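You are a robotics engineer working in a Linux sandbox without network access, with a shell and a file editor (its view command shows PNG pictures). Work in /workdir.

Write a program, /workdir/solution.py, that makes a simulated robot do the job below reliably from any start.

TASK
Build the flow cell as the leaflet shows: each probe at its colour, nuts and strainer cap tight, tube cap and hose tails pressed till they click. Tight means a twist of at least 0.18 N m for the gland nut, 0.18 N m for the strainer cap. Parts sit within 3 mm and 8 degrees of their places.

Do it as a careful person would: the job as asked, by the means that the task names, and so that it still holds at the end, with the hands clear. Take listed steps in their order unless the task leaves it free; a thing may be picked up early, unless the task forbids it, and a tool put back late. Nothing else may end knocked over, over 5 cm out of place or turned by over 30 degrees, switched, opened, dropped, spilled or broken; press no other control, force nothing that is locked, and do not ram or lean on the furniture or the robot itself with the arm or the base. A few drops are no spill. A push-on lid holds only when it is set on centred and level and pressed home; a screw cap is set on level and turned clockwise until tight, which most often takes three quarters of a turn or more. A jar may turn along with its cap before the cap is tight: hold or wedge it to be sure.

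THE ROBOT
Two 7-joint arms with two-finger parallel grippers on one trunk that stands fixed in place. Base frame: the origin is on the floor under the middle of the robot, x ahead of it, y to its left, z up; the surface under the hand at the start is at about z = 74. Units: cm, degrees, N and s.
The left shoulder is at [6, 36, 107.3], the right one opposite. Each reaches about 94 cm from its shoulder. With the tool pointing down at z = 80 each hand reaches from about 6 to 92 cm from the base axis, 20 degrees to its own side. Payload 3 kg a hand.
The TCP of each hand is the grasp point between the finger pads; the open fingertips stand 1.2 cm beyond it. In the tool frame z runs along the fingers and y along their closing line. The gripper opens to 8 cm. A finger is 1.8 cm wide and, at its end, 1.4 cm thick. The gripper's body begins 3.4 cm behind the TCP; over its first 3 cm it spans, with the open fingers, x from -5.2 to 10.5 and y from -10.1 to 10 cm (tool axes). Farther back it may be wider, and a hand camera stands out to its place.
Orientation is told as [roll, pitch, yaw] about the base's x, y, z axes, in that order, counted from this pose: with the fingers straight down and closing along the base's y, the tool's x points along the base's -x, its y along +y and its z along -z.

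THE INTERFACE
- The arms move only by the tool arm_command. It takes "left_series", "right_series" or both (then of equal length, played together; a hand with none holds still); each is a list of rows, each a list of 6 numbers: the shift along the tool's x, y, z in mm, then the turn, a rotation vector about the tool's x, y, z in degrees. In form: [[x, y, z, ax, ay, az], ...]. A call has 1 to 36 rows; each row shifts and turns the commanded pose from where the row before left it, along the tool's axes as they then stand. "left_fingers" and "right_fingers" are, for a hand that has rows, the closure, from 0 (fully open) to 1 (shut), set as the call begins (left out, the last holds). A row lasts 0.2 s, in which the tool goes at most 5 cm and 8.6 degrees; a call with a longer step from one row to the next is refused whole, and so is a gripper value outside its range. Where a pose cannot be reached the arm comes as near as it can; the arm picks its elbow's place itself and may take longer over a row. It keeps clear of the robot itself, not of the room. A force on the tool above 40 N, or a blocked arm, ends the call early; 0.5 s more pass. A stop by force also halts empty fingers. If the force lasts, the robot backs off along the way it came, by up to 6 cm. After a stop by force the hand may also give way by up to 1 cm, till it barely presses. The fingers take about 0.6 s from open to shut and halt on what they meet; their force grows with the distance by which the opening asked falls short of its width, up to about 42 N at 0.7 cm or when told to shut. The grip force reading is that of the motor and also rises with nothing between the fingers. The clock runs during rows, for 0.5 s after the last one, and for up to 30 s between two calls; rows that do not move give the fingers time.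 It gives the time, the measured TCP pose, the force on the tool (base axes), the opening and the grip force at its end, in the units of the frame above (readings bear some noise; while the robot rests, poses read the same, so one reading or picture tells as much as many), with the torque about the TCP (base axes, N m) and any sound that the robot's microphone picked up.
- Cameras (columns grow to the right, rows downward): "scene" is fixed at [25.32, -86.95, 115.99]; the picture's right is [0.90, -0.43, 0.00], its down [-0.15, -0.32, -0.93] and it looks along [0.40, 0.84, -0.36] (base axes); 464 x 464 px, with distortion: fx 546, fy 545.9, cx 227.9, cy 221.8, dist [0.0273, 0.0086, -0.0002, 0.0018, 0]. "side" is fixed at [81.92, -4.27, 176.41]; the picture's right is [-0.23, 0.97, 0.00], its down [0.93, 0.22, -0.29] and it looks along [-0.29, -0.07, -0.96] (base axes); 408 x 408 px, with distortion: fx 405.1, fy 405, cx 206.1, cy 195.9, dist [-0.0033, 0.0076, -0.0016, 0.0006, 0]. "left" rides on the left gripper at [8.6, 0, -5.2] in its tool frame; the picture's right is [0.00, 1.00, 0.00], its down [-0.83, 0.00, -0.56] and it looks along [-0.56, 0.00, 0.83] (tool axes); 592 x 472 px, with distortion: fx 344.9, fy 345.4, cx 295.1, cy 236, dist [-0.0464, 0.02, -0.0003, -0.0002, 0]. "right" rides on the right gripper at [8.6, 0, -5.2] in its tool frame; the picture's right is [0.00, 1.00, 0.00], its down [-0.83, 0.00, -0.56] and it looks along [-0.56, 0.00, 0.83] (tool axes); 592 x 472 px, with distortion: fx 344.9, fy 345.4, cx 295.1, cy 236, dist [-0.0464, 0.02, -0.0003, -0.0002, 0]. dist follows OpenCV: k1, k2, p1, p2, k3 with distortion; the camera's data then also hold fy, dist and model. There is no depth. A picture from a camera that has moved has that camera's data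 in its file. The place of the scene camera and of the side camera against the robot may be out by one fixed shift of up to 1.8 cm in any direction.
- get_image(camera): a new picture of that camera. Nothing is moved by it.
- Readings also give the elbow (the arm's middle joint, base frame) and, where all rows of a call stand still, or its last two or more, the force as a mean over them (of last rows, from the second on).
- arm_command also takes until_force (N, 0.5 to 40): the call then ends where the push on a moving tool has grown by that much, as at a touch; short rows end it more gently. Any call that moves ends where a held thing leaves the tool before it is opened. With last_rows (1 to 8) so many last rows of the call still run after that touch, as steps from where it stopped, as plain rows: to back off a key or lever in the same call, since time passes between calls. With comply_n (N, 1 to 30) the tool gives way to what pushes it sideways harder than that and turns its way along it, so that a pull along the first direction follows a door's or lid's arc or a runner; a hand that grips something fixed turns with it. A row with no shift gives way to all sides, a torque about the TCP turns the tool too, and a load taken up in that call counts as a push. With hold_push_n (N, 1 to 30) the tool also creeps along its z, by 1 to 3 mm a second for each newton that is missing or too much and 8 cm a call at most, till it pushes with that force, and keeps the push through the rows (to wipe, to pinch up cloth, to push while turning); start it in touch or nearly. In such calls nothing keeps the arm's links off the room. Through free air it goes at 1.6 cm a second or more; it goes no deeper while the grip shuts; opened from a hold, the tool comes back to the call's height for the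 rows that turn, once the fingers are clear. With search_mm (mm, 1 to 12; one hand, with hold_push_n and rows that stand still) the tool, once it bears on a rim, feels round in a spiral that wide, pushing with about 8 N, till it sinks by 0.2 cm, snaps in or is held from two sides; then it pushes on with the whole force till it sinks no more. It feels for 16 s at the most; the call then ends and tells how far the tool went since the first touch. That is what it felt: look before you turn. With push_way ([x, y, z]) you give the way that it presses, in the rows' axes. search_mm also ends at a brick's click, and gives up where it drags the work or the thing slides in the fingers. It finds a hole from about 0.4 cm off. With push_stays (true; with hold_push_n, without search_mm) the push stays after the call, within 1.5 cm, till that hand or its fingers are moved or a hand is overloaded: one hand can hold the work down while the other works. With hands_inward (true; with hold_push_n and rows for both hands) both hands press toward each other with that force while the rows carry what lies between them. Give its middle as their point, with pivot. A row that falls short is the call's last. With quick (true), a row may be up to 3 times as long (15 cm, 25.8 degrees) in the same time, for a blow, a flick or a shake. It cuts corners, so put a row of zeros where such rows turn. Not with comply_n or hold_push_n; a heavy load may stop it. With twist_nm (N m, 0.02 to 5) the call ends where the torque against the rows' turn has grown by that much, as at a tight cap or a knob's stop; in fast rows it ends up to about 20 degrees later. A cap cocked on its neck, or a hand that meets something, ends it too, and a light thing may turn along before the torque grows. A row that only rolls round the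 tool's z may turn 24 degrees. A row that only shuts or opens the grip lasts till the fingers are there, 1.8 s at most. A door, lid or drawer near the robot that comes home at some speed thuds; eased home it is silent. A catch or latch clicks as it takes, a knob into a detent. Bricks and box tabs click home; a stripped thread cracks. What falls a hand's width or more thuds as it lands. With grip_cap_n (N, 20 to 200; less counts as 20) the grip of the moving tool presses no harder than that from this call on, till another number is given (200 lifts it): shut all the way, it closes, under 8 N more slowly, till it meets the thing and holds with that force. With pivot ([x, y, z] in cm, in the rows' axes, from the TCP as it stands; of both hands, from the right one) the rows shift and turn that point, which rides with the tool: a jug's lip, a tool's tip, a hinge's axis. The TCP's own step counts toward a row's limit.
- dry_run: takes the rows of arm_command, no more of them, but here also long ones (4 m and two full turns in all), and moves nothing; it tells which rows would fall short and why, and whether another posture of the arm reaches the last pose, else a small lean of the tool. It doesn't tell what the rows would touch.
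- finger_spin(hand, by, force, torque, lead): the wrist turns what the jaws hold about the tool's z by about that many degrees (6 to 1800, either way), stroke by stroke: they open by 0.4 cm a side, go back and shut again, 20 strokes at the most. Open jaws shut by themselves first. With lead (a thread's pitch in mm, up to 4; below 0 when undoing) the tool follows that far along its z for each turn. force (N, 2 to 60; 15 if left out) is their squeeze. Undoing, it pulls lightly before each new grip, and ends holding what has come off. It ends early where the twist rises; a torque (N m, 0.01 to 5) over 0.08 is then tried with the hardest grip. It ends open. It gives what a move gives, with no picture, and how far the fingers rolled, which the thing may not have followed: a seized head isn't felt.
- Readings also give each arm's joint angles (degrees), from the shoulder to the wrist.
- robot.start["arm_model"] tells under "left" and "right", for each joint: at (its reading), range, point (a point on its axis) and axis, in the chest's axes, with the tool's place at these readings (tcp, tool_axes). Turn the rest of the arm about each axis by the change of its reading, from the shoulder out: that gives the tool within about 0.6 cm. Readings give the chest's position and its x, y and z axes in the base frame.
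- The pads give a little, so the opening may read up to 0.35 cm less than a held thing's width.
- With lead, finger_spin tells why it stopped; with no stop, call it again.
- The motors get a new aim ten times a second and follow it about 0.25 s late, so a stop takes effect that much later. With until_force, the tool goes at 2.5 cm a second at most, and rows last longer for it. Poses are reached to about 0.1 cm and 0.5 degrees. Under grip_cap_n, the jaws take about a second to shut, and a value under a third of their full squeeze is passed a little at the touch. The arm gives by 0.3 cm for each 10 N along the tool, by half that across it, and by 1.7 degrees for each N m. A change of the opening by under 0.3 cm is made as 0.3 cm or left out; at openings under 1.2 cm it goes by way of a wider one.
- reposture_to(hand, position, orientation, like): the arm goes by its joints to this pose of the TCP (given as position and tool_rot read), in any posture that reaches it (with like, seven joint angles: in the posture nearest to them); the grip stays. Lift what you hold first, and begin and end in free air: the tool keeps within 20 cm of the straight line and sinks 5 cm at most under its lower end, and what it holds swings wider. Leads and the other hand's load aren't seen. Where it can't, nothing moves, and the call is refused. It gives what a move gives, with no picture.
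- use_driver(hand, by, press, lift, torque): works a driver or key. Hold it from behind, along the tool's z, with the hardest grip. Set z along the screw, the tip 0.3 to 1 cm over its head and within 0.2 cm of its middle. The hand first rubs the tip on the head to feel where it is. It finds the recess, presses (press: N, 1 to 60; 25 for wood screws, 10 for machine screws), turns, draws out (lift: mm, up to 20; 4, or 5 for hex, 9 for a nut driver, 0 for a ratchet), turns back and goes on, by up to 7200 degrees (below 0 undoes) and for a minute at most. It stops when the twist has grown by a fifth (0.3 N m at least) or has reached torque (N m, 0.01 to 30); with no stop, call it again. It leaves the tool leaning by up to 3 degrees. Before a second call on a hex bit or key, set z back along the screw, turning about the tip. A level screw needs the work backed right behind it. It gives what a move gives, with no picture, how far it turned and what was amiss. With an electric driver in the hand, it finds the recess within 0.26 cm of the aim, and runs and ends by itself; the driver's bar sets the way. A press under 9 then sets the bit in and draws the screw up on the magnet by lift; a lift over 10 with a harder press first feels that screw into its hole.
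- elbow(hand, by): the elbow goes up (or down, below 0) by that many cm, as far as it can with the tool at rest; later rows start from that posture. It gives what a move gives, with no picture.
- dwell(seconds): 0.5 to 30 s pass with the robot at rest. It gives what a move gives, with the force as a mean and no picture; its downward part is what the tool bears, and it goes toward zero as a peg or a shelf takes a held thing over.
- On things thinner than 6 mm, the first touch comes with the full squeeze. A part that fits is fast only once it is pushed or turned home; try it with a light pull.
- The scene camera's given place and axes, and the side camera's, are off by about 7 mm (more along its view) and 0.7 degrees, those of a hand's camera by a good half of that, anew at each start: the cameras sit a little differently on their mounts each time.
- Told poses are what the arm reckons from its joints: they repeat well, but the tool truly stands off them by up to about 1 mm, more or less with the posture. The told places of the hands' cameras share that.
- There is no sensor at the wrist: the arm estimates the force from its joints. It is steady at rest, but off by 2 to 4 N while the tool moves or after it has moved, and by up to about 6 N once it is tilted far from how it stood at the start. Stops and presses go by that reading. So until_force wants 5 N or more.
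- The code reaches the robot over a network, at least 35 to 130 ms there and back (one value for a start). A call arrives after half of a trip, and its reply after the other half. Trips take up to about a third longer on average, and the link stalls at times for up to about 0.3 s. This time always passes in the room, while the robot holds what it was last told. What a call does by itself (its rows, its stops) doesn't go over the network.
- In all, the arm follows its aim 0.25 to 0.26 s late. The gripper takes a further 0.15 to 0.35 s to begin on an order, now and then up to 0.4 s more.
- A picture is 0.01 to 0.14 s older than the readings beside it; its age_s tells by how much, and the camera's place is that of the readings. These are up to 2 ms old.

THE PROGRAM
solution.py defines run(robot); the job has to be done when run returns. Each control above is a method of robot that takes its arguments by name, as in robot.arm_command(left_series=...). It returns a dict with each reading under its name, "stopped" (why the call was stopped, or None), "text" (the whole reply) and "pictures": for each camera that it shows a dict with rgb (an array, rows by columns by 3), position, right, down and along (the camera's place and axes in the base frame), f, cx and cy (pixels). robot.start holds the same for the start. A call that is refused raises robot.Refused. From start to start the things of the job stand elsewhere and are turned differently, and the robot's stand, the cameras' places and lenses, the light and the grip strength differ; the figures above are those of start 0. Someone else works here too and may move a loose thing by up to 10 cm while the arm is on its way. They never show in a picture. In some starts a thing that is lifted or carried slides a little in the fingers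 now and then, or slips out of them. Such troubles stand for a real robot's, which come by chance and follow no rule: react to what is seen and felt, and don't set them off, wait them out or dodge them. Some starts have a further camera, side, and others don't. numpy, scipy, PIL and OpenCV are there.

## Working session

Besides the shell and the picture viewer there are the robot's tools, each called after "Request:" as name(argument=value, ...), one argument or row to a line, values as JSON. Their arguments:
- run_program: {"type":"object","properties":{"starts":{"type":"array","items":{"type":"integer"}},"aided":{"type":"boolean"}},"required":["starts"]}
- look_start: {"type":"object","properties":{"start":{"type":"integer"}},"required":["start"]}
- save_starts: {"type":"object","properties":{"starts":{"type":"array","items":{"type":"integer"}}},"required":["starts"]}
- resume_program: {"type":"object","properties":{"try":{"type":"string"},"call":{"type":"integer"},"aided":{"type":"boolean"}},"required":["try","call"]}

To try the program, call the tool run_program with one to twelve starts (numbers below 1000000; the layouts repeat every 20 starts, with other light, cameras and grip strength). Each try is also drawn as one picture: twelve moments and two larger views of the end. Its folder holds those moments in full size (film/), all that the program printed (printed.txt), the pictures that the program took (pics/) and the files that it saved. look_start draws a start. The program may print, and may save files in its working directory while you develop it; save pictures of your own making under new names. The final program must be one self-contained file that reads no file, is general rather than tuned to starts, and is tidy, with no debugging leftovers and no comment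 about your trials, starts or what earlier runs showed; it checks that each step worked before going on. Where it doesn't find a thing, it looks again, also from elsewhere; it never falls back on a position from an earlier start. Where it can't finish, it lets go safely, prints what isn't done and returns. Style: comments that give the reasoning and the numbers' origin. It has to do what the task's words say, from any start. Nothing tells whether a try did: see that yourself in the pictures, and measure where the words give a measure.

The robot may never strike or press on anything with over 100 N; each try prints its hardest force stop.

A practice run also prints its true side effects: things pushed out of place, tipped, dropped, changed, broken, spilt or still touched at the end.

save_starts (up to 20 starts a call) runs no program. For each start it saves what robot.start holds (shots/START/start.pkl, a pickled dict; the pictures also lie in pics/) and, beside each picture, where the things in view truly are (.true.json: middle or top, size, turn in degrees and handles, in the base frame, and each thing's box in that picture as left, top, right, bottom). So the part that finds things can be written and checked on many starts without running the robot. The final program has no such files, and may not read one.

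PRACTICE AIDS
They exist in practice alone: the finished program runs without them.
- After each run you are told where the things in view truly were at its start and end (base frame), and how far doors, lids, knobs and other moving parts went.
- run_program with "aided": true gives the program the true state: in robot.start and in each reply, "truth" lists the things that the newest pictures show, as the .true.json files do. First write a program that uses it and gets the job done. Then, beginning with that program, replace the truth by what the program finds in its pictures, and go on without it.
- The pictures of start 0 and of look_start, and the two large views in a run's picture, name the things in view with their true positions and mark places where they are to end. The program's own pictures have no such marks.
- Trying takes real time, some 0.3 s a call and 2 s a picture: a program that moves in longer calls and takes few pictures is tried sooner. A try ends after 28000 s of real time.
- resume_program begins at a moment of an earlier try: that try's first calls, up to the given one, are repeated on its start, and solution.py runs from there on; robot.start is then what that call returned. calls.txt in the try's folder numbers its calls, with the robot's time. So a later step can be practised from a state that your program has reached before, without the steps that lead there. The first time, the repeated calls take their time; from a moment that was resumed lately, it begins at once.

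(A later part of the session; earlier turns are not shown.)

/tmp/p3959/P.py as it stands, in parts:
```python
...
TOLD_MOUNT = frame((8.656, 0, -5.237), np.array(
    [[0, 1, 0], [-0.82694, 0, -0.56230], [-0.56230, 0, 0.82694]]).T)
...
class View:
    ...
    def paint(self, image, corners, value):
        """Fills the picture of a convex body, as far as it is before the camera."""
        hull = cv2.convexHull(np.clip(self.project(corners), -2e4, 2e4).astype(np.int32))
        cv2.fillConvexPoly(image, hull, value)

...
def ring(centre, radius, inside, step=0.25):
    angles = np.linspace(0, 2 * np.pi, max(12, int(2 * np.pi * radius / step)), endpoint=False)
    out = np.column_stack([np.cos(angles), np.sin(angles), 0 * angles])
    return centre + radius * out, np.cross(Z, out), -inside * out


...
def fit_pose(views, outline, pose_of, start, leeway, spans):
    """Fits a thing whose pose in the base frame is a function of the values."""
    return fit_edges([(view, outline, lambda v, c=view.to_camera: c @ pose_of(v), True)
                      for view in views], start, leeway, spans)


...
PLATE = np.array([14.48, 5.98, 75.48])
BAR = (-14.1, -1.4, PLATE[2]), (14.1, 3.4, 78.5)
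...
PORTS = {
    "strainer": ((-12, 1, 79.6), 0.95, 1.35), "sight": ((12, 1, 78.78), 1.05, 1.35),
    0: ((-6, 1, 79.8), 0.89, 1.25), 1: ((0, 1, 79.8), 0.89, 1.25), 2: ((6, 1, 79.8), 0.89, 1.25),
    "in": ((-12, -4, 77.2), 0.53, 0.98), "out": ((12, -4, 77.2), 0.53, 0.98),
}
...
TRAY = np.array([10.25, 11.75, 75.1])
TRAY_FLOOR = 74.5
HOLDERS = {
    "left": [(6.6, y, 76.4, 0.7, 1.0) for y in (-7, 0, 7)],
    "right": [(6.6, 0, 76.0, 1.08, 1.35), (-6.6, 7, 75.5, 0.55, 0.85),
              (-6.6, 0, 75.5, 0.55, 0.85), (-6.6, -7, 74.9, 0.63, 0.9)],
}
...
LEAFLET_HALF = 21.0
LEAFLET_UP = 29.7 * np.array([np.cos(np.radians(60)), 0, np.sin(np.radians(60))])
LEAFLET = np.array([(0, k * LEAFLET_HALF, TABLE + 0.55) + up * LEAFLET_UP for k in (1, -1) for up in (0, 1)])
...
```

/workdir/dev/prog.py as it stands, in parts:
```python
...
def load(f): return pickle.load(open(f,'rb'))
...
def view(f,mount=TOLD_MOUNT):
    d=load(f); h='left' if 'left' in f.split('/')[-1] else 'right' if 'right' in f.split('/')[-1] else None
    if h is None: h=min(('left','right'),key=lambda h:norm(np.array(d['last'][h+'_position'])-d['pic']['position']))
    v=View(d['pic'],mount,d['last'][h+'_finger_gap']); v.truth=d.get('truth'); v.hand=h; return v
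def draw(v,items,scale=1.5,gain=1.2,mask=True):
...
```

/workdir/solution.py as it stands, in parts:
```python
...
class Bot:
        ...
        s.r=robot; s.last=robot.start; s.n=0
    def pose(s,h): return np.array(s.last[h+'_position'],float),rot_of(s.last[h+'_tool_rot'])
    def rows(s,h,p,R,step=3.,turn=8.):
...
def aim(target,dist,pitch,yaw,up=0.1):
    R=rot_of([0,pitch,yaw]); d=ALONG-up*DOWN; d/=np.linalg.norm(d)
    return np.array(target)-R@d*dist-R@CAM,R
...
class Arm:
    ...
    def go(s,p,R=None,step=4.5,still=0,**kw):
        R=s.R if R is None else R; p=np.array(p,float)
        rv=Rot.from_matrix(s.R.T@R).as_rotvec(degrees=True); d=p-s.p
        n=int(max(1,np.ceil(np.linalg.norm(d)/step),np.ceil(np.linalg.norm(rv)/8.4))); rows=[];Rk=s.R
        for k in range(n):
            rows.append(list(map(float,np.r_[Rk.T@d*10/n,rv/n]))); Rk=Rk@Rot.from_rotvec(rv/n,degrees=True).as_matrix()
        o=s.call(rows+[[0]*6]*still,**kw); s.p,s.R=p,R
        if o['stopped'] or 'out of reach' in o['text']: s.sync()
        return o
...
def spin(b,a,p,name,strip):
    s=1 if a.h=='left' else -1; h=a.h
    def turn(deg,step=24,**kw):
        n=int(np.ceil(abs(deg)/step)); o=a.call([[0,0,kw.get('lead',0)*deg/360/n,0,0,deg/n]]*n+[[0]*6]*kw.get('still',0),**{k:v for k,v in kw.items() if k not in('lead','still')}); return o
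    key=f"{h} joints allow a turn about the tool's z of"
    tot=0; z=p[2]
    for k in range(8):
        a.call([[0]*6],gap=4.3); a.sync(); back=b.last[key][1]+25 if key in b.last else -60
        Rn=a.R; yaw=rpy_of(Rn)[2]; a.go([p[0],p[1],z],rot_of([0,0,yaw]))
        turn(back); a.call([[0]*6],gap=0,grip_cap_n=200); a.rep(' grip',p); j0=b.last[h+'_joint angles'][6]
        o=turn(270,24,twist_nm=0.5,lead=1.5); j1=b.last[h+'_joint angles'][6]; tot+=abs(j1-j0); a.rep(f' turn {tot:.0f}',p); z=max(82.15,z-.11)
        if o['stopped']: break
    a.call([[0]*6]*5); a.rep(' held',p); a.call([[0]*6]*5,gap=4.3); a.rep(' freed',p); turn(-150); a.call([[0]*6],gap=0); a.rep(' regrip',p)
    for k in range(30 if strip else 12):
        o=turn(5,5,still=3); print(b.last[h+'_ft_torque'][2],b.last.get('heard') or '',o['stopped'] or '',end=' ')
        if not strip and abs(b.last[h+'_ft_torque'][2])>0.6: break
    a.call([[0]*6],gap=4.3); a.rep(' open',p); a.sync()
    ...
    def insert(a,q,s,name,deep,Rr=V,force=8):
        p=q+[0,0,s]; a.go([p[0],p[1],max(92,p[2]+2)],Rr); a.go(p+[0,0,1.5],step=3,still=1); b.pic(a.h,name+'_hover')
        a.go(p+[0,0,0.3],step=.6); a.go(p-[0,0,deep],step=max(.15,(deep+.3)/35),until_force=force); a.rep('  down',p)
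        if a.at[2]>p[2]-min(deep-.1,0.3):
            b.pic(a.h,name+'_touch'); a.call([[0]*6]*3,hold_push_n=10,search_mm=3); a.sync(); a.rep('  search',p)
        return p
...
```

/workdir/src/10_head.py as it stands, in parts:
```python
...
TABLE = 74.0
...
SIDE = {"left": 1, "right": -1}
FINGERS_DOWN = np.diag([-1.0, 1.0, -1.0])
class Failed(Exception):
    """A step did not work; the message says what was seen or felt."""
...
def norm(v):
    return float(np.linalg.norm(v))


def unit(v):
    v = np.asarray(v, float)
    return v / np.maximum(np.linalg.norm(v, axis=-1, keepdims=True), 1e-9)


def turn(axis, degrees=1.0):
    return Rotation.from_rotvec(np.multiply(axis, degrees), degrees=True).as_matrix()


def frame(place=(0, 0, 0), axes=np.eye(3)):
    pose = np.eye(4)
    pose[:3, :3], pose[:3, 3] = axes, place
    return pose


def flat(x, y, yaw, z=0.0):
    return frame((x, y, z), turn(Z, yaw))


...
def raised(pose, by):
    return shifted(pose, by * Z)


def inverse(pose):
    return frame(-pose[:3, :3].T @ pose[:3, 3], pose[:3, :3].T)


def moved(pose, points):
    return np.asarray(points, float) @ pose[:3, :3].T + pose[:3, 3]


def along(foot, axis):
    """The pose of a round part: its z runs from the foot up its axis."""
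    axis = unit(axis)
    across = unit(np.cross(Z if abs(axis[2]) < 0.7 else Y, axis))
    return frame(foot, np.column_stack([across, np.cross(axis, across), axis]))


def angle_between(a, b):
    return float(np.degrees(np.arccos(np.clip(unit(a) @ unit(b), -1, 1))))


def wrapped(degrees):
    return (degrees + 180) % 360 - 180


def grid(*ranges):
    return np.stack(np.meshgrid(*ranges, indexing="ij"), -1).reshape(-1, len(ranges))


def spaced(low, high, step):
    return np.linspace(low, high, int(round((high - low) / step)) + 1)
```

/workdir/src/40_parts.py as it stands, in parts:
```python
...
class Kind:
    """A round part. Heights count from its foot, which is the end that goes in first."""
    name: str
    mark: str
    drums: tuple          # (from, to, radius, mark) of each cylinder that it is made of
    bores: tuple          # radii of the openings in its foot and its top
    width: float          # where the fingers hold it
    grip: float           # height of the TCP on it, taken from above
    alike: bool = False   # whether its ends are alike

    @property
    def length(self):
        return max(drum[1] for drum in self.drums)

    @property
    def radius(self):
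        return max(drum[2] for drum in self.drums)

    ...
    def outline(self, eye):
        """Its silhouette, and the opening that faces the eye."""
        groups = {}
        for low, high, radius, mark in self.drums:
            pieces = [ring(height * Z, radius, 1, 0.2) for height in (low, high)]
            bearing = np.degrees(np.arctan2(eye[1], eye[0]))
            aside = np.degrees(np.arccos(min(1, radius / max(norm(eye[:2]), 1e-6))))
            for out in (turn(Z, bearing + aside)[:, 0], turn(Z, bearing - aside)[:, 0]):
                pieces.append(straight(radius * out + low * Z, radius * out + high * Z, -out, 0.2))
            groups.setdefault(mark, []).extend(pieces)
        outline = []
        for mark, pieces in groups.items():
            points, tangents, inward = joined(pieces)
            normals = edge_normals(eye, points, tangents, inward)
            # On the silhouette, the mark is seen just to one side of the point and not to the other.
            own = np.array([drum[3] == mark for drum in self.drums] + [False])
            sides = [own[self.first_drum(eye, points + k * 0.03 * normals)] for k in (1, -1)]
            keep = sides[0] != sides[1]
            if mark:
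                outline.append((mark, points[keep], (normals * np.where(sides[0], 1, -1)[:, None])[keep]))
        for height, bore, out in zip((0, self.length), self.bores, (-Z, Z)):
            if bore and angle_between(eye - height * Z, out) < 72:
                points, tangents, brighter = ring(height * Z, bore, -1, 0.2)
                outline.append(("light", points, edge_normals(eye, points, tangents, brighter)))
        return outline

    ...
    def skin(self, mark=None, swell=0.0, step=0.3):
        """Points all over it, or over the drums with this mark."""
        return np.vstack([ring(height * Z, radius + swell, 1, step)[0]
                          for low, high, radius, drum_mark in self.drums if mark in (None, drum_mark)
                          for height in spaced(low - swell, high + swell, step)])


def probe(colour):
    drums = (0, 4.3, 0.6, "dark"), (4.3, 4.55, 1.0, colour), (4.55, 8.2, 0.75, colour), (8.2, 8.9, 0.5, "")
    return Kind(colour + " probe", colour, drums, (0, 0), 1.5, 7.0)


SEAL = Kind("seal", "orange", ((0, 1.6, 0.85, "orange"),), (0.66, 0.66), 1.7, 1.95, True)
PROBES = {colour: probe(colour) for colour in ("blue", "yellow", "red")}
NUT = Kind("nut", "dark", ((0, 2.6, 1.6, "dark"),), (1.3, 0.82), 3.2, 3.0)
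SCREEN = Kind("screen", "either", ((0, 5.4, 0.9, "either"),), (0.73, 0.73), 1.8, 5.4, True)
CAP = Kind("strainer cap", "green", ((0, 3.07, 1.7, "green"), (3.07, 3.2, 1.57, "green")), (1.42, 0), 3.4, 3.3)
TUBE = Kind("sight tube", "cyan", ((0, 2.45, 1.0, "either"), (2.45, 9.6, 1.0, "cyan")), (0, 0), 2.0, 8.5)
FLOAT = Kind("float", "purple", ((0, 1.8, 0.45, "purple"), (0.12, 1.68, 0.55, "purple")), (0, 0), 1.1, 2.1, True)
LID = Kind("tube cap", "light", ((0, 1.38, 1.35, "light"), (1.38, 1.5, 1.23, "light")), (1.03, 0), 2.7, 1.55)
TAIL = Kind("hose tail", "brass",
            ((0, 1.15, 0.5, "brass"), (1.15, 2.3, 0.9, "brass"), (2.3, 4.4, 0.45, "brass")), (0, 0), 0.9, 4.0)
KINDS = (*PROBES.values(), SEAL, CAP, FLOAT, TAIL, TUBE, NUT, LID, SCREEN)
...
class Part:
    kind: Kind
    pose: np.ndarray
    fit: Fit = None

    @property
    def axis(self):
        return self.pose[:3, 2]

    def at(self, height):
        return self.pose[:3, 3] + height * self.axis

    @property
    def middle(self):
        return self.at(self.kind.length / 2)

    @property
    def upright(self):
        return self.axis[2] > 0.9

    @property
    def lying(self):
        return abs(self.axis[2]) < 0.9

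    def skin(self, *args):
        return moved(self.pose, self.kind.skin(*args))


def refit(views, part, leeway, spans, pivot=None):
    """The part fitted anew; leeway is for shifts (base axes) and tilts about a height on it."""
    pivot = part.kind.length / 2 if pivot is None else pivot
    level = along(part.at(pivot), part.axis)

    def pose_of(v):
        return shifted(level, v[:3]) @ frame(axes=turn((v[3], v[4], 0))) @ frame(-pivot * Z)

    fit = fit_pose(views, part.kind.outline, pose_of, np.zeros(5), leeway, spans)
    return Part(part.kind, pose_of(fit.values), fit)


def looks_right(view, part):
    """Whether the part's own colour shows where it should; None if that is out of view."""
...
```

```bash
cd /workdir
python3 - <<'E'
import re
p='src/40_parts.py'; s=open(p).read()
s=s.replace('''    width: float          # where the fingers hold it
    grip: float           # height of the TCP on it, taken from above
    alike: bool = False   # whether its ends are alike
''','''    tips: float           # how far down it the fingertips may go, so that it can still be seated
    across: float = 0.0   # where it is held crosswise, so that the other hand can take its top
    alike: bool = False   # whether its ends are alike
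''')
s=s.replace('''drums, (0, 0), 1.5, 7.0)''','''drums, (0, 0), 5.8, 3.2)''')
s=s.replace('''(0.66, 0.66), 1.7, 1.95, True)''','''(0.66, 0.66), 0.77, alike=True)''')
s=s.replace('''(1.3, 0.82), 3.2, 3.0)''','''(1.3, 0.82), 1.45)''')
s=s.replace('''(0.73, 0.73), 1.8, 5.4, True)''','''(0.73, 0.73), 4.0, 2.3, alike=True)''')
s=s.replace('''(1.42, 0), 3.4, 3.3)''','''(1.42, 0), 2.1)''')
s=s.replace('''(0, 0), 2.0, 8.5)''','''(0, 0), 7.3, 4.8)''')
s=s.replace('''(0, 0), 1.1, 2.1, True)''','''(0, 0), 0.85, alike=True)''')
s=s.replace('''(1.03, 0), 2.7, 1.55)''','''(1.03, 0), 0.35)''')
s=s.replace('''(0, 0), 0.9, 4.0)''','''(0, 0), 2.6, 1.45)''')
s=s.replace('''    pose: np.ndarray
    fit: Fit = None

    @property
    def axis(self):''','''    pose: np.ndarray
    fit: Fit = None
    sunk: float = -1.0    # below this height on it, it is hidden inside a port

    @property
    def axis(self):''')
s=s.replace('''    def skin(self, *args):
        return moved(self.pose, self.kind.skin(*args))
''','''    def skin(self, *args):
        points = self.kind.skin(*args)
        return moved(self.pose, points[points[:, 2] > self.sunk])

    def outline(self, eye):
        return [(mark, points[points[:, 2] > self.sunk], normals[points[:, 2] > self.sunk])
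                for mark, points, normals in self.kind.outline(eye)]

    def placed(self, pose, fit=None):
        return Part(self.kind, pose, fit, self.sunk)

    def carried(self, by):
        return self.placed(by @ self.pose, self.fit)

    def reversed(self):
        return self.placed(along(self.at(self.kind.length), -self.axis), self.fit)
''')
s=s.replace('''    fit = fit_pose(views, part.kind.outline, pose_of, np.zeros(5), leeway, spans)
    return Part(part.kind, pose_of(fit.values), fit)''','''    fit = fit_pose(views, part.outline, pose_of, np.zeros(5), leeway, spans)
    return part.placed(pose_of(fit.values), fit)''')
open(p,'w').write(s)
E
cat > src/50_map.py <<'E'
# ------------------------------------------------------- what is on the bench

def corners(low, high):
    return grid(*zip(low, high)).astype(float)


def prism(pose, x, y, half_x, half_y, top, radius=0.0):
    """An obstacle: a rounded rectangle, solid from its top down.

    A hand that is clear of such shapes can always rise straight up and come straight down.
    """
    return (*moved(pose, (x, y, 0))[:2], *pose[:2, 0], half_x, half_y, radius, top)


def part_prisms(part):
    level, steep = norm(part.axis[:2]), abs(part.axis[2])
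    prisms = []
    for low, high, radius, _ in part.kind.drums:
        pose = flat(*part.at((low + high) / 2)[:2], bearing(part.axis))
        half, top = level * (high - low) / 2, max(part.at(low)[2], part.at(high)[2]) + level * radius
        prisms.append(prism(pose, 0, 0, half, 0, top, radius) if steep > 0.7
                      else prism(pose, 0, 0, half + steep * radius, radius, top))
    return prisms


def distances(points, prisms):
    """How far each point lies beside each prism."""
    x, y, cos, sin, half_x, half_y, radius, _ = prisms.T
    x, y = points[:, :1] - x, points[:, 1:2] - y
    return np.maximum(np.hypot(np.maximum(abs(x * cos + y * sin) - half_x, 0),
                               np.maximum(abs(y * cos - x * sin) - half_y, 0)) - radius, 0)


def room(points, margins, prisms):
    """The least clearance of the points, in units of their margins (sideways, upward)."""
    middle = points.mean(0, keepdims=True)
    prisms = prisms[(distances(middle, prisms)[0] < np.linalg.norm((points - middle)[:, :2], axis=1).max() + 3)
                    & (prisms[:, -1] > points[:, 2].min() - 1.5)]
    above = np.maximum(points[:, 2:] - prisms[:, -1], 0)
    return float(np.hypot(distances(points, prisms) / margins[0], above / margins[1]).min(initial=3.0))


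@dataclass
class Bench:
    block: np.ndarray = None
    leaflet: np.ndarray = None
    trays: dict = field(default_factory=dict)
    loose: list = field(default_factory=list)
    fitted: list = field(default_factory=list)

    @staticmethod
    def covers(point):
        return 36 < point[0] < 92 and abs(point[1]) < 72

    def floor_at(self, point):
        """The height of whatever a part would rest on here."""
        x, y, _ = moved(inverse(self.block), point)
        if abs(x) < PLATE[0] and abs(y) < PLATE[1]:
            return BAR[1][2] if BAR[0][1] < y < BAR[1][1] else PLATE[2]
        on_tray = any((abs(moved(inverse(tray), point)[:2]) < TRAY[:2]).all() for tray in self.trays.values())
        return TRAY_FLOOR if on_tray else TABLE

    def open_area(self, view, on_block=False):
        """Where a picture can show a loose part: the leaflet and the labels have parts' colours."""
        area = view.free.copy()
        behind = LEAFLET[[1, 3]] * (1, 1, 0) + TABLE * Z
        view.paint(area, moved(self.leaflet, np.vstack([LEAFLET, behind])), 0)
        if not on_block:
            view.paint(area, moved(self.block, corners((*-PLATE[:2], TABLE), PLATE)), 0)
            view.paint(area, moved(self.block, corners(BAR[0], (*BAR[1][:2], 79.8))), 0)
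        for part in self.fitted:
            view.paint(area, part.skin(None, 0.2), 0)
        return area

    def move_block(self, pose):
        self.fitted = [part.carried(pose @ inverse(self.block)) for part in self.fitted]
        self.block = pose

    def forget(self, part):
        same = [other for other in self.loose if other.kind is part.kind]
        self.loose.remove(min(same, key=lambda other: norm(other.middle - part.middle)))

    def obstacles(self):
        prisms = [prism(np.eye(4), 0, 0, 200, 200, TABLE)]
        if self.block is not None:
            prisms += [prism(self.block, 0, 0, *PLATE), prism(self.block, 0, 1, 14.1, 2.4, BAR[1][2])]
            prisms += [prism(self.block, x, y, 0, 0, top, outer) for (x, y, top), _, outer in PORTS.values()]
        if self.leaflet is not None:
            # A stair of ten steps covers the slope; a ledge holds the leaflet's foot.
            for up in np.arange(10)[:, None] / 10 * LEAFLET_UP:
                prisms.append(prism(self.leaflet, up[0] + 8, 0, 8, LEAFLET_HALF + 0.5,
                                    LEAFLET[0, 2] + up[2] + LEAFLET_UP[2] / 10))
            prisms.append(prism(self.leaflet, 0, 0, 1.5, LEAFLET_HALF + 0.5, TABLE + 1))
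        for side, tray in self.trays.items():
            prisms.append(prism(tray, 0, 0, *TRAY[:2], TRAY_FLOOR))
            for k in (1, -1):
                prisms += [prism(tray, k * (TRAY[0] - 0.15), 0, 0.15, *TRAY[1:]),
                           prism(tray, 0, k * (TRAY[1] - 0.15), TRAY[0], 0.15, TRAY[2])]
            prisms += [prism(tray, x, y, 0, 0, top, outer) for x, y, top, _, outer in HOLDERS[side]]
        for part in self.loose + self.fitted:
            prisms += part_prisms(part)
        return np.float32(prisms)


E
cat > src/60_arm.py <<'E'
# ------------------------------------------------------------ hands and arms

CARRY = 87.3          # whatever travels stays above this: the finished cell is 86 high
GIVE = 0.015          # cm by which the arm yields sideways to a newton


@lru_cache(4096)
def tool_axes(yaw, lean):
    """The fingers always close along a level line. A positive lean raises the camera's side."""
    return turn(Z, yaw) @ turn(Y, lean) @ FINGERS_DOWN


def yaw_and_lean(tool):
    return np.degrees([np.arctan2(-tool[0, 1], tool[1, 1]), np.arctan2(tool[2, 0], -tool[2, 2])])


def overhang(lean):
    """How far the lowest corner of a finger (1.2 long, 1.8 wide) is below the TCP."""
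    return 1.2 * np.cos(np.radians(lean)) + 0.9 * abs(np.sin(np.radians(lean)))


def shell(low, high, step):
    """Points on the faces of a box."""
    points = grid(*(spaced(a, b, step) for a, b in zip(low, high)))
    return points[((points == low) | (points == high)).any(1)]


def hand_body():
    """The hand without its fingers, in the tool frame; the housing thickens toward the wrist."""
    housing = shell((-2.1, -10.2, -10), (2.1, 10.2, -3.4), 1.05)
    housing[:, 0] *= 1 + 0.08 * (-3.4 - housing[:, 2])
    wrist = [ring(z * Z, 4.6, 1, 1.5)[0] for z in spaced(-26, -10, 2)]
    return np.vstack([housing, *wrist,
                      shell((-5.2, -1.6, -8), (-2.7, 1.6, -4), 0.8),        # box opposite the camera
                      shell((7.5, -1.7, -8), (10.9, 1.7, -4.6), 0.85),      # camera
                      shell((2.5, -1.2, -9.5), (7.5, 1.2, -7.3), 1.2)])     # its strut


HAND_BODY = hand_body()
WRIST_BALL = 6.5 * unit(shell((-1, -1, -1), (1, 1, 1), 0.4))


@lru_cache(64)
def finger_points(gap):
    """A finger is 1.45 thick at its tip and 3 at its root."""
    finger = shell((-0.9, 0, -3.3), (0.9, 1.45, 1.2), 0.45)
    finger[:, 1] = gap / 2 + finger[:, 1] * (1 + 0.24 * (1.2 - finger[:, 2]))
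    return np.vstack([finger, finger * (1, -1, 1)])


class Arm:
    """One arm: its readings, its motions and its camera."""

    def __init__(self, robot, name, readings):
        self.robot, self.name, self.side, self.readings = robot, name, SIDE[name], readings
        self.shoulder = np.array([6, 36 * self.side, 107.3])
        self.home = frame((54, 54 * self.side, 101), tool_axes(0, 0))
        self.home_joints = self.read("joint angles")
        self.mount = TOLD_MOUNT
        self.offset = np.zeros(3)    # makes both arms agree on where the block is
        self.bias = np.zeros(3)      # of the position reading against the camera's exact place
        self.aim = self.pose         # the commanded pose, to which all rows are added
        self.held = None             # the part in the fingers, in the tool frame
        self.heard = ""

    def read(self, what):
        return np.array(self.readings[f"{self.name}_{what}"], float)

    @property
    def pose(self):
        axes = Rotation.from_euler("xyz", self.read("tool_rot"), degrees=True).as_matrix() @ FINGERS_DOWN
        return frame(self.read("position") - self.bias + self.offset, axes)

    @property
    def gap(self):
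        return float(self.read("finger_gap"))

    def posture(self, tool):
        """Wrist centre, its distance from the shoulder, and the tool's roll, with the elbow up.

        From arm_model: upper arm 32.7, forearm 39.3; the wrist centre lies 20.7 behind the TCP
        and 8.8 to the side of the tool's axis from which the forearm comes.
        """
        pointing = tool[:3, 2]
        hub = wrist = tool[:3, 3] - 20.7 * pointing
        for _ in range(3):
            span = norm(wrist - self.shoulder)
            line = (wrist - self.shoulder) / span
            droop = np.arccos(min(1, (39.3 ** 2 + span ** 2 - 32.7 ** 2) / (2 * 39.3 * span)))
            forearm = np.cos(droop) * line - np.sin(droop) * unit(Z - line[2] * line)
            out = unit(forearm - (forearm @ pointing) * pointing)
            wrist = hub - 8.8 * out
        roll = np.degrees(np.arctan2(-out @ tool[:3, 1], -out @ tool[:3, 0]))
        return wrist, norm(wrist - self.shoulder), wrapped(self.side * roll + 45) - 45, angle_between(forearm, pointing)

    def unwrapped_yaw(self, tool):
        """The tool's yaw counted so that going from one to another keeps joint 7 in its range."""
        yaw = yaw_and_lean(tool)[0]
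        about = bearing(tool[:3, 3] - self.shoulder) + self.side * self.posture(tool)[2]
        return about + wrapped(yaw - about)

    def send(self, rows, gap=None, **options):
        """Plays rows; returns why they were stopped, if they were."""
        if gap is not None:
            options[f"{self.name}_fingers"] = float(np.clip(1 - gap / 8, 0, 1))
        for first in range(0, len(rows), 36):
            series = np.array(rows[first:first + 36], float).tolist()
            reply = self.robot.arm_command(**{f"{self.name}_series": series}, **options)
            self.readings.update(reply)
            self.heard += str(reply.get("heard", ""))
            stopped = reply["stopped"] or ("out of reach" if "out of reach" in reply["text"] else None)
            if stopped:
                self.aim = self.pose
                break
        return stopped

    def follow(self, poses, step=4.6, still=0, **options):
        rows = []
        for pose in poses:
            shift = pose[:3, 3] - self.aim[:3, 3]
            spin = Rotation.from_matrix(self.aim[:3, :3].T @ pose[:3, :3]).as_rotvec(degrees=True)
            count = int(max(norm(shift) / step, norm(spin) / 8.5)) + 1
            rows += [[*(10 * shift / count @ self.aim[:3, :3] @ turn(spin, k / count)), *spin / count]
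                     for k in range(count)]
            self.aim = pose
        return self.send(rows + [[0] * 6] * still, **options)

    def go(self, *poses, **options):
        """A move through free air."""
        stopped = self.follow(poses, **options)
        if stopped == "out of reach":
            stopped = self.follow(poses[-1:], **options)
        if stopped:
            raise Failed(f"the {self.name} hand was stopped on its way ({stopped})")

    def lifted(self, tool, prisms):
        """The pose raised until the hand and its load are above all things and clear of the leaflet."""
        points = [HAND_BODY, finger_points(2.0)] + ([self.held.skin()] if self.held else [])
        points = moved(tool, np.vstack(points))
        rise = max(0, CARRY - points[:, 2].min())
        while room(points + rise * Z, (1.5, 1.0), prisms) < 1:
            rise += 1
        return raised(tool, rise)

    def travel(self, goal, prisms, **options):
        """Straight up, over, and straight down; a goal close by is approached directly."""
        ends = [(*self.lifted(pose, prisms)[:3, 3], self.unwrapped_yaw(pose), yaw_and_lean(pose)[1])
                for pose in (self.aim, goal)]
        change = np.subtract(*ends)
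        if norm(goal[:2, 3] - self.aim[:2, 3]) > 2 or norm(change[3:]) > 12:
            count = int(max(norm(change[:3]) / 4.2, norm(change[3:]) / 8.3)) + 2
            way = [self.lifted(frame(point[:3], tool_axes(*point[3:])), prisms)
                   for point in np.linspace(*ends, count)]
            if way[0][2, 3] > self.aim[2, 3] + 0.3:
                self.go(way[0])
            if way[-1][2, 3] < goal[2, 3] + 0.3:
                return self.go(*way[1:-1], goal, **options)
            self.go(*way[1:], gap=options.get("gap"))
        return self.go(goal, **options)


E
python3 - <<'E'
p='/workdir/src/10_head.py'; s=open(p).read()
s=s.replace('''def wrapped(degrees):''','''def bearing(v):
    return float(np.degrees(np.arctan2(v[1], v[0])))


def wrapped(degrees):''')
open(p,'w').write(s)
p='/workdir/src/40_parts.py'; s=open(p).read()
s=s.replace('''            bearing = np.degrees(np.arctan2(eye[1], eye[0]))
''','')
s=s.replace("(turn(Z, bearing + aside)[:, 0], turn(Z, bearing - aside)[:, 0])","(turn(Z, bearing(eye) + aside)[:, 0], turn(Z, bearing(eye) - aside)[:, 0])")
open(p,'w').write(s)
E
cat > dev/e7.py <<'E'

import os, pickle
def run(robot):
    start=int(os.getcwd().split('start')[-1]); rng=np.random.default_rng(start)
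    R=dict(robot.start); arms={h:Arm(robot,h,R) for h in SIDE}; B=Bench(leaflet=flat(77,0,0)); pr=B.obstacles()
    for a in arms.values(): a.travel(a.home,pr)
    a=arms['left' if start%2 else 'right']; log=[]; dry=[]
    def rnd(z):
        while True:
            p=np.array([rng.uniform(47,73),a.side*rng.uniform(-22,54),z]); lean=rng.choice([0,0,12,-12,24,-24,46,46]); t=frame(p,tool_axes(rng.uniform(-180,180),lean))
            w,span,roll,bend=a.posture(t)
            if span<(71.5 if z>80 else 73) and (z<80 or -200<roll<110): return t
    for k in range(90):
        g=rnd(76); top=raised(g,14); y0,l0=a.unwrapped_yaw(a.aim),0; y1,l1=a.unwrapped_yaw(g),yaw_and_lean(g)[1]
        poses=[frame(p[:3],tool_axes(*p[3:])) for p in np.linspace((*a.aim[:3,3],y0,l0),(*top[:3,3],y1,l1),5)[1:]]+[g]
        rows=[]; at=a.aim
        for p in poses:
            rows.append([*map(float,10*(p[:3,3]-at[:3,3])@at[:3,:3]),*map(float,Rotation.from_matrix(at[:3,:3].T@p[:3,:3]).as_rotvec(degrees=True))]); at=p
        o=robot.dry_run(**{a.name+'_series':rows}); dry.append((g,o['text']))
    pickle.dump(dry,open('dry.pk','wb'))
    for k in range(22):
        g=a.lifted(rnd(87),pr); t0=R['time_s']
        try: a.travel(g,pr); msg=''
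        except Failed as e: msg=str(e)[:150]
        log.append((g,a.pose,a.read('joint angles'),a.read('elbow'),msg,R['text'],a.read('ft_force'),R['time_s']-t0))
        j=a.read('joint angles')
        if msg or abs(j[0])>110 or abs(j[2])>100:
            try:
                R.update(robot.reposture_to(hand=a.name,position=list(map(float,a.home[:3,3])),orientation=[0,0,0],like=list(map(float,a.home_joints)))); a.aim=a.pose
                print(k,'repost',msg,j,a.read('joint angles'),R['time_s']-t0)
            except robot.Refused as e: print('refused',e)
    pickle.dump(log,open('log.pk','wb'))
E
cat src/*.py dev/e7.py > solution.py; python3 -c "
import sys; sys.path.insert(0,'dev')
from prog import *
for s in (20,21,25):
  for h in SIDE:
    for k in ('s0','s1','s3','c1','p3','p12'):
        try: d=load(f'data/{s}/{h}_{k}.pkl')
        except: continue
        a=Arm(None,h,d['last']); print(h,np.round(a.posture(a.pose)[1:]),a.read('joint angles'),a.unwrapped_yaw(a.pose).round())
print(len(HAND_BODY),len(finger_points(2.)),len(WRIST_BALL))
"
```

```text
left [54. -4. 83.] [  2.3  10.   -6.5 110.4   0.3  71.5  -4.5] -0.0
left [ 55. -61.  74.] [  6.2  17.3   3.  107.2 -16.4  62.8 -57.4] -75.0
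left [57. 15. 73.] [ 22.7  16.6   8.  102.5  -2.6  61.2  16.7] -15.0
left [ 70. -45.  91.] [ 35.8  53.9  16.6  55.  -20.3  80.6 -38.5] -90.0
left [ 60. -67.  61.] [  0.2  39.1  15.5  92.7 -13.   49.9 -59.2] -80.0
left [50. 20. 51.] [ 18.8  22.7   1.1 118.8  -0.7  38.5  20.2] -0.0
right [54. -4. 84.] [  0.6  10.1  -4.8 110.3   0.   71.6  -4.2] 0.0
right [ 55. -61.  74.] [  4.7  17.1   4.6 107.4 -16.9  62.8 -57.1] 75.0
right [57. 15. 73.] [ 21.2  16.6   9.5 102.4  -2.9  61.4  16.6] 15.0
right [ 52. -62.  64.] [ 10.   18.1  13.3 114.2 -16.5  53.3 -56.7] 90.0
left [54. -4. 84.] [ -2.   10.1  -2.  110.3  -0.6  71.6  -3.9] -0.0
left [ 55. -61.  74.] [  2.4  17.3   7.2 107.2 -17.6  63.1 -56.6] -75.0
left [57. 15. 73.] [ 19.3  16.6  11.7 102.7  -3.7  60.9  17.5] -15.0
left [ 62. -56.  75.] [ 15.3  35.2  19.3  88.1 -21.7  65.  -47.9] -90.0
left [ 39. -82.  42.] [-11.8   7.8   9.4 142.6  -2.7  29.6 -80.2] -80.0
left [47. 11. 48.] [  9.4  19.1   1.8 124.9  -0.7  36.1  11.9] 0.0
right [54. -4. 84.] [  3.1  10.1  -7.3 110.2   0.1  71.7  -4.5] 0.0
right [ 55. -61.  74.] [  6.9  17.2   2.3 107.2 -16.3  62.9 -57.3] 75.0
right [57. 15. 74.] [ 23.2  16.7   7.4 102.2  -2.4  61.5  16.3] 15.0
right [ 66. -53.  81.] [ 23.5  42.4  16.5  75.3 -20.1  71.1 -45.9] 90.0
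left [54. -4. 84.] [ -1.5  10.1  -2.6 110.2  -0.5  71.7  -4. ] -0.0
left [ 55. -61.  74.] [  2.8  17.4   6.7 107.1 -17.7  63.2 -56.7] -75.0
left [57. 15. 73.] [ 19.7  16.7  11.3 102.4  -3.8  61.3  17.3] -15.0
left [ 59. -47.  74.] [ 21.6  31.1  22.2  95.3 -20.8  64.1 -38.2] -90.0
left [ 59. -73.  60.] [ -6.2  36.7  15.2  96.7 -12.4  48.3 -65.6] -80.0
left [51. 14. 51.] [ 14.7  23.3  -0.4 117.7   0.4  39.1  13.9] -0.0
right [54. -3. 84.] [ -0.2  10.   -3.9 110.3  -0.4  71.4  -3.7] -0.0
right [ 55. -61.  74.] [  4.   17.2   5.4 107.4 -17.3  62.7 -56.9] 75.0
right [57. 15. 73.] [ 20.7  16.7  10.2 102.4  -3.4  61.3  17.1] 15.0
right [ 54. -52.  67.] [ 16.5  21.   18.4 110.2 -17.5  56.7 -45.5] 90.0
837 332 152
```

Request:
run_program(
  starts=[56,57,58,59,60,61],
)

```text
start 56: the program ran to its end; ended at 94 s after 114 calls; force stops 0; side effects: none; picture: runs/010_start56/film.png
truly, at the start (base frame, cm): flow cell block middle [59.8, 3.7, 76.9], turned -173.0 degrees; probe seal middle [70.5, 43.8, 75.3], turned -56.0 degrees; acidity probe middle [68.1, 33.0, 78.9], turned -90.0 degrees; probe seal middle [73.4, 32.0, 74.8], turned 147.0 degrees; oxygen probe middle [68.1, 26.0, 78.9], turned -90.0 degrees; probe seal middle [49.8, 40.8, 74.8], turned 112.0 degrees; conductivity probe middle [68.1, 40.0, 78.9], turned -90.0 degrees; strainer screen middle [56.6, -25.4, 77.2], turned 27.0 degrees; sight tube middle [66.7, -27.8, 79.3], turned -91.0 degrees; meter float middle [53.2, -38.5, 75.4], turned 180.0 degrees; gland nut middle [62.8, 39.6, 75.8], turned -74.0 degrees; gland nut middle [63.5, 33.3, 75.8], turned 28.0 degrees; gland nut middle [61.2, 24.5, 75.8], turned 35.0 degrees; strainer cap middle [61.5, -24.7, 76.1],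 turned -119.0 degrees; tube cap middle [64.5, -36.5, 75.2], turned 100.0 degrees; hose tail middle [58.3, -13.8, 74.9], turned -86.0 degrees
truly, at the end (base frame, cm): flow cell block middle [59.8, 3.7, 76.9], turned -173.0 degrees; probe seal middle [70.5, 43.8, 75.3], turned -56.0 degrees; acidity probe middle [68.1, 33.0, 78.9], turned -90.0 degrees; probe seal middle [73.4, 32.0, 74.8], turned 147.0 degrees; oxygen probe middle [68.1, 26.0, 78.9], turned -90.0 degrees; probe seal middle [49.8, 40.8, 74.8], turned 112.0 degrees; conductivity probe middle [68.1, 40.0, 78.9], turned -90.0 degrees; strainer screen middle [56.6, -25.4, 77.2], turned 27.0 degrees; sight tube middle [66.7, -27.8, 79.3], turned -91.0 degrees; meter float middle [53.2, -38.5, 75.4], turned 180.0 degrees; gland nut middle [62.8, 39.6, 75.8], turned -74.0 degrees; gland nut middle [63.5, 33.3, 75.8], turned 28.0 degrees; gland nut middle [61.2, 24.5, 75.8], turned 35.0 degrees; strainer cap middle [61.5, -24.7, 76.1], turned -119.0 degrees; tube cap middle [64.5, -36.5, 75.2], turned 100.0 degrees; hose tail middle [58.3, -13.8, 74.9], turned -86.0 degrees

start 57: the program ran to its end; ended at 88 s after 114 calls; force stops 0; side effects: none; picture: runs/010_start57/film.png
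truly, at the start (base frame, cm): flow cell block middle [58.4, -0.5, 76.9], turned 3.0 degrees; probe seal middle [50.3, 33.2, 74.8], turned 136.0 degrees; acidity probe middle [67.9, 21.5, 78.9], turned -92.0 degrees; probe seal middle [56.7, 36.5, 74.8], turned -44.0 degrees; oxygen probe middle [67.7, 14.5, 78.9], turned -92.0 degrees; probe seal middle [53.4, 19.2, 75.3], turned -80.0 degrees; conductivity probe middle [68.2, 28.4, 78.9], turned -92.0 degrees; strainer screen middle [50.2, -23.5, 76.7], turned 136.0 degrees; sight tube middle [69.0, -38.2, 79.3], turned -91.0 degrees; meter float middle [66.5, -46.0, 75.4], turned -135.0 degrees; gland nut middle [58.2, 30.0, 75.8], turned -46.0 degrees; gland nut middle [59.7, 22.9, 75.8], turned -33.0 degrees; gland nut middle [57.1, 12.8, 75.8], turned 109.0 degrees; strainer cap middle [64.0, -32.3, 76.1], turned -61.0 degrees; tube cap middle [60.4, -47.6, 75.2], turned 82.0 degrees; hose tail middle [56.7, -27.8, 75.4], turned -83.0 degrees
truly, at the end (base frame, cm): flow cell block middle [58.4, -0.5, 76.9], turned 3.0 degrees; probe seal middle [50.3, 33.2, 74.8], turned 136.0 degrees; acidity probe middle [67.9, 21.5, 78.9], turned -92.0 degrees; probe seal middle [56.7, 36.5, 74.8], turned -44.0 degrees; oxygen probe middle [67.7, 14.5, 78.9], turned -92.0 degrees; probe seal middle [53.4, 19.2, 75.3], turned -80.0 degrees; conductivity probe middle [68.2, 28.4, 78.9], turned -92.0 degrees; strainer screen middle [50.2, -23.5, 76.7], turned 136.0 degrees; sight tube middle [69.0, -38.2, 79.3], turned -91.0 degrees; meter float middle [66.5, -46.0, 75.4], turned -135.0 degrees; gland nut middle [58.2, 30.0, 75.8], turned -46.0 degrees; gland nut middle [59.7, 22.9, 75.8], turned -33.0 degrees;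 gland nut middle [57.1, 12.8, 75.8], turned 109.0 degrees; strainer cap middle [64.0, -32.3, 76.1], turned -61.0 degrees; tube cap middle [60.4, -47.6, 75.2], turned 82.0 degrees; hose tail middle [56.7, -27.8, 75.4], turned -83.0 degrees

start 58: the program ran to its end; ended at 109 s after 115 calls; force stops 0; side effects: none; picture: runs/010_start58/film.png
truly, at the start (base frame, cm): flow cell block middle [69.6, -7.9, 76.9], turned -90.0 degrees; probe seal middle [65.5, 9.9, 74.8], turned -99.0 degrees; acidity probe middle [73.1, 23.0, 78.9], turned -90.0 degrees; probe seal middle [65.5, 36.2, 74.8], turned -164.0 degrees; oxygen probe middle [73.1, 16.0, 78.9], turned -90.0 degrees; probe seal middle [57.9, 33.4, 75.3], turned -180.0 degrees; conductivity probe middle [73.1, 30.0, 78.9], turned -90.0 degrees; strainer screen middle [74.5, -46.5, 77.2], turned 39.0 degrees; sight tube middle [73.8, -36.4, 79.3], turned -81.0 degrees; meter float middle [71.2, -30.5, 75.4], turned 137.0 degrees; gland nut middle [68.2, 28.7, 75.8], turned 63.0 degrees; gland nut middle [66.5, 23.0, 75.8], turned -90.0 degrees; gland nut middle [66.5, 16.0, 75.8], turned -90.0 degrees; strainer cap middle [66.6, -32.9, 76.1], turned -81.0 degrees; tube cap middle [69.5, -43.3, 75.2], turned 128.0 degrees; hose tail middle [61.8, -26.9, 75.5], turned -68.0 degrees
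truly, at the end (base frame, cm): flow cell block middle [69.6, -7.9, 76.9], turned -90.0 degrees; probe seal middle [65.5, 9.9, 74.8], turned -99.0 degrees; acidity probe middle [73.1, 23.0, 78.9], turned -90.0 degrees; probe seal middle [65.5, 36.2, 74.8], turned -164.0 degrees; oxygen probe middle [73.1, 16.0, 78.9], turned -90.0 degrees; probe seal middle [57.9, 33.4, 75.3], turned -180.0 degrees; conductivity probe middle [73.1, 30.0, 78.9], turned -90.0 degrees; strainer screen middle [74.5, -46.5, 77.2], turned 39.0 degrees; sight tube middle [73.8, -36.4, 79.3], turned -81.0 degrees; meter float middle [71.2, -30.5, 75.4], turned 137.0 degrees; gland nut middle [68.2, 28.7, 75.8], turned 63.0 degrees; gland nut middle [66.5, 23.0, 75.8], turned -90.0 degrees; gland nut middle [66.5, 16.0, 75.8], turned -90.0 degrees; strainer cap middle [66.6, -32.9, 76.1], turned -81.0 degrees; tube cap middle [69.5, -43.3, 75.2], turned 128.0 degrees; hose tail middle [61.8, -26.9, 75.5], turned -68.0 degrees

start 59: the program ran to its end; ended at 113 s after 115 calls; force stops 0; side effects: none; picture: runs/010_start59/film.png
truly, at the start (base frame, cm): flow cell block middle [65.3, 3.3, 76.9], turned -105.0 degrees; probe seal middle [49.5, 40.6, 74.8], turned 56.0 degrees; acidity probe middle [68.1, 33.0, 78.9], turned -90.0 degrees; probe seal middle [48.2, 22.4, 74.8], turned 76.0 degrees; oxygen probe middle [68.1, 26.0, 78.9], turned -90.0 degrees; probe seal middle [73.4, 31.2, 74.8], turned -119.0 degrees; conductivity probe middle [68.1, 40.0, 78.9], turned -90.0 degrees; strainer screen middle [60.1, -32.8, 77.2], turned -19.0 degrees; sight tube middle [68.9, -27.5, 79.3], turned -88.0 degrees; meter float middle [69.2, -34.4, 75.4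], turned -44.0 degrees; gland nut middle [58.5, 39.0, 75.8], turned -7.0 degrees; gland nut middle [61.5, 33.0, 75.8], turned -90.0 degrees; gland nut middle [61.9, 27.6, 75.8], turned -154.0 degrees; strainer cap middle [59.5, -24.5, 76.1], turned 177.0 degrees; tube cap middle [64.3, -36.6, 75.2], turned 92.0 degrees; hose tail middle [57.6, -18.6, 75.4], turned 126.0 degrees
truly, at the end (base frame, cm): flow cell block middle [65.3, 3.3, 76.9], turned -105.0 degrees; probe seal middle [49.5, 40.6, 74.8], turned 56.0 degrees; acidity probe middle [68.1, 33.0, 78.9], turned -90.0 degrees; probe seal middle [48.2, 22.4, 74.8], turned 76.0 degrees; oxygen probe middle [68.1, 26.0, 78.9], turned -90.0 degrees; probe seal middle [73.4, 31.2, 74.8], turned -119.0 degrees; conductivity probe middle [68.1, 40.0, 78.9], turned -90.0 degrees; strainer screen middle [60.1, -32.8, 77.2], turned -19.0 degrees; sight tube middle [68.9, -27.5, 79.3], turned -88.0 degrees; meter float middle [69.2, -34.4, 75.4], turned -44.0 degrees; gland nut middle [58.5, 39.0, 75.8], turned -7.0 degrees; gland nut middle [61.5, 33.0, 75.8], turned -90.0 degrees; gland nut middle [61.9, 27.6, 75.8], turned -154.0 degrees; strainer cap middle [59.5, -24.5, 76.1], turned 177.0 degrees; tube cap middle [64.3, -36.6, 75.2], turned 92.0 degrees; hose tail middle [57.6, -18.6, 75.4], turned 126.0 degrees

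start 60: the program ran to its end; ended at 103 s after 114 calls; force stops 0; side effects: none; picture: runs/010_start60/film.png
truly, at the start (base frame, cm): flow cell block middle [61.1, -15.5, 76.9], turned -176.0 degrees; probe seal middle [73.4, 14.3, 74.8], turned -16.0 degrees; acidity probe middle [68.1, 23.0, 78.9], turned -90.0 degrees; probe seal middle [73.3, 20.2, 74.8], turned -6.0 degrees; oxygen probe middle [68.1, 16.0, 78.9], turned -90.0 degrees; probe seal middle [50.1, 14.3, 74.8], turned -169.0 degrees; conductivity probe middle [68.1, 30.0, 78.9], turned -90.0 degrees; strainer screen middle [56.8, -46.7, 77.2], turned -89.0 degrees; sight tube middle [70.0, -39.7, 79.3], turned -100.0 degrees; meter float middle [62.6, -41.9, 75.4], turned 70.0 degrees; gland nut middle [53.4, 24.8, 75.8], turned -176.0 degrees; gland nut middle [61.5, 23.0, 75.8], turned -90.0 degrees; gland nut middle [61.5, 16.0, 75.8], turned -90.0 degrees; strainer cap middle [64.3, -34.1, 76.1], turned -100.0 degrees; tube cap middle [66.7, -47.8, 75.2], turned 179.0 degrees; hose tail middle [57.5, -27.5, 75.4], turned -160.0 degrees
truly, at the end (base frame, cm): flow cell block middle [61.1, -15.5, 76.9], turned -176.0 degrees; probe seal middle [73.4, 14.3, 74.8], turned -16.0 degrees; acidity probe middle [68.1, 23.0, 78.9], turned -90.0 degrees; probe seal middle [73.3, 20.2, 74.8], turned -6.0 degrees; oxygen probe middle [68.1, 16.0, 78.9], turned -90.0 degrees; probe seal middle [50.1, 14.3, 74.8], turned -169.0 degrees; conductivity probe middle [68.1, 30.0, 78.9], turned -90.0 degrees; strainer screen middle [56.8, -46.7, 77.2], turned -89.0 degrees; sight tube middle [70.0, -39.7, 79.3], turned -100.0 degrees; meter float middle [62.6, -41.9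, 75.4], turned 70.0 degrees; gland nut middle [53.4, 24.8, 75.8], turned -176.0 degrees; gland nut middle [61.5, 23.0, 75.8], turned -90.0 degrees; gland nut middle [61.5, 16.0, 75.8], turned -90.0 degrees; strainer cap middle [64.3, -34.1, 76.1], turned -100.0 degrees; tube cap middle [66.7, -47.8, 75.2], turned 179.0 degrees; hose tail middle [57.5, -27.5, 75.4], turned -160.0 degrees

start 61: the program ran to its end; ended at 115 s after 115 calls; force stops 0; side effects: none; picture: runs/010_start61/film.png
truly, at the start (base frame, cm): flow cell block middle [65.9, 3.2, 76.9], turned 79.0 degrees; probe seal middle [49.3, 45.8, 74.8], turned 51.0 degrees; acidity probe middle [69.0, 33.0, 78.9], turned -87.0 degrees; probe seal middle [53.4, 37.6, 75.3], turned -151.0 degrees; oxygen probe middle [69.4, 26.0, 78.9], turned -87.0 degrees; probe seal middle [56.2, 25.4, 75.3], turned -87.0 degrees; conductivity probe middle [68.7, 40.0, 78.9], turned -87.0 degrees; strainer screen middle [72.1, -31.6, 77.2], turned 103.0 degrees; sight tube middle [70.5, -26.7, 79.3], turned -86.0 degrees; meter float middle [62.4, -35.7, 75.4], turned -178.0 degrees; gland nut middle [59.1, 41.4, 75.8], turned 98.0 degrees; gland nut middle [62.4, 32.7, 75.8], turned -87.0 degrees; gland nut middle [61.0, 25.0, 75.8], turned 77.0 degrees; strainer cap middle [60.7, -19.6, 76.1], turned 167.0 degrees; tube cap middle [60.1, -27.5, 75.2], turned -174.0 degrees; hose tail middle [55.3, -16.8, 75.5], turned -133.0 degrees
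truly, at the end (base frame, cm): flow cell block middle [65.9, 3.2, 76.9], turned 79.0 degrees; probe seal middle [49.3, 45.8, 74.8], turned 51.0 degrees; acidity probe middle [69.0, 33.0, 78.9], turned -87.0 degrees; probe seal middle [53.4, 37.6, 75.3], turned -151.0 degrees; oxygen probe middle [69.4, 26.0, 78.9], turned -87.0 degrees; probe seal middle [56.2, 25.4, 75.3], turned -87.0 degrees; conductivity probe middle [68.7, 40.0, 78.9], turned -87.0 degrees; strainer screen middle [72.1, -31.6, 77.2], turned 103.0 degrees; sight tube middle [70.5, -26.7, 79.3], turned -86.0 degrees; meter float middle [62.4, -35.7, 75.4], turned -178.0 degrees; gland nut middle [59.1, 41.4, 75.8], turned 98.0 degrees; gland nut middle [62.4, 32.7, 75.8], turned -87.0 degrees; gland nut middle [61.0, 25.0, 75.8], turned 77.0 degrees; strainer cap middle [60.7, -19.6, 76.1], turned 167.0 degrees; tube cap middle [60.1, -27.5, 75.2], turned -174.0 degrees; hose tail middle [55.3, -16.8, 75.5], turned -133.0 degrees
```

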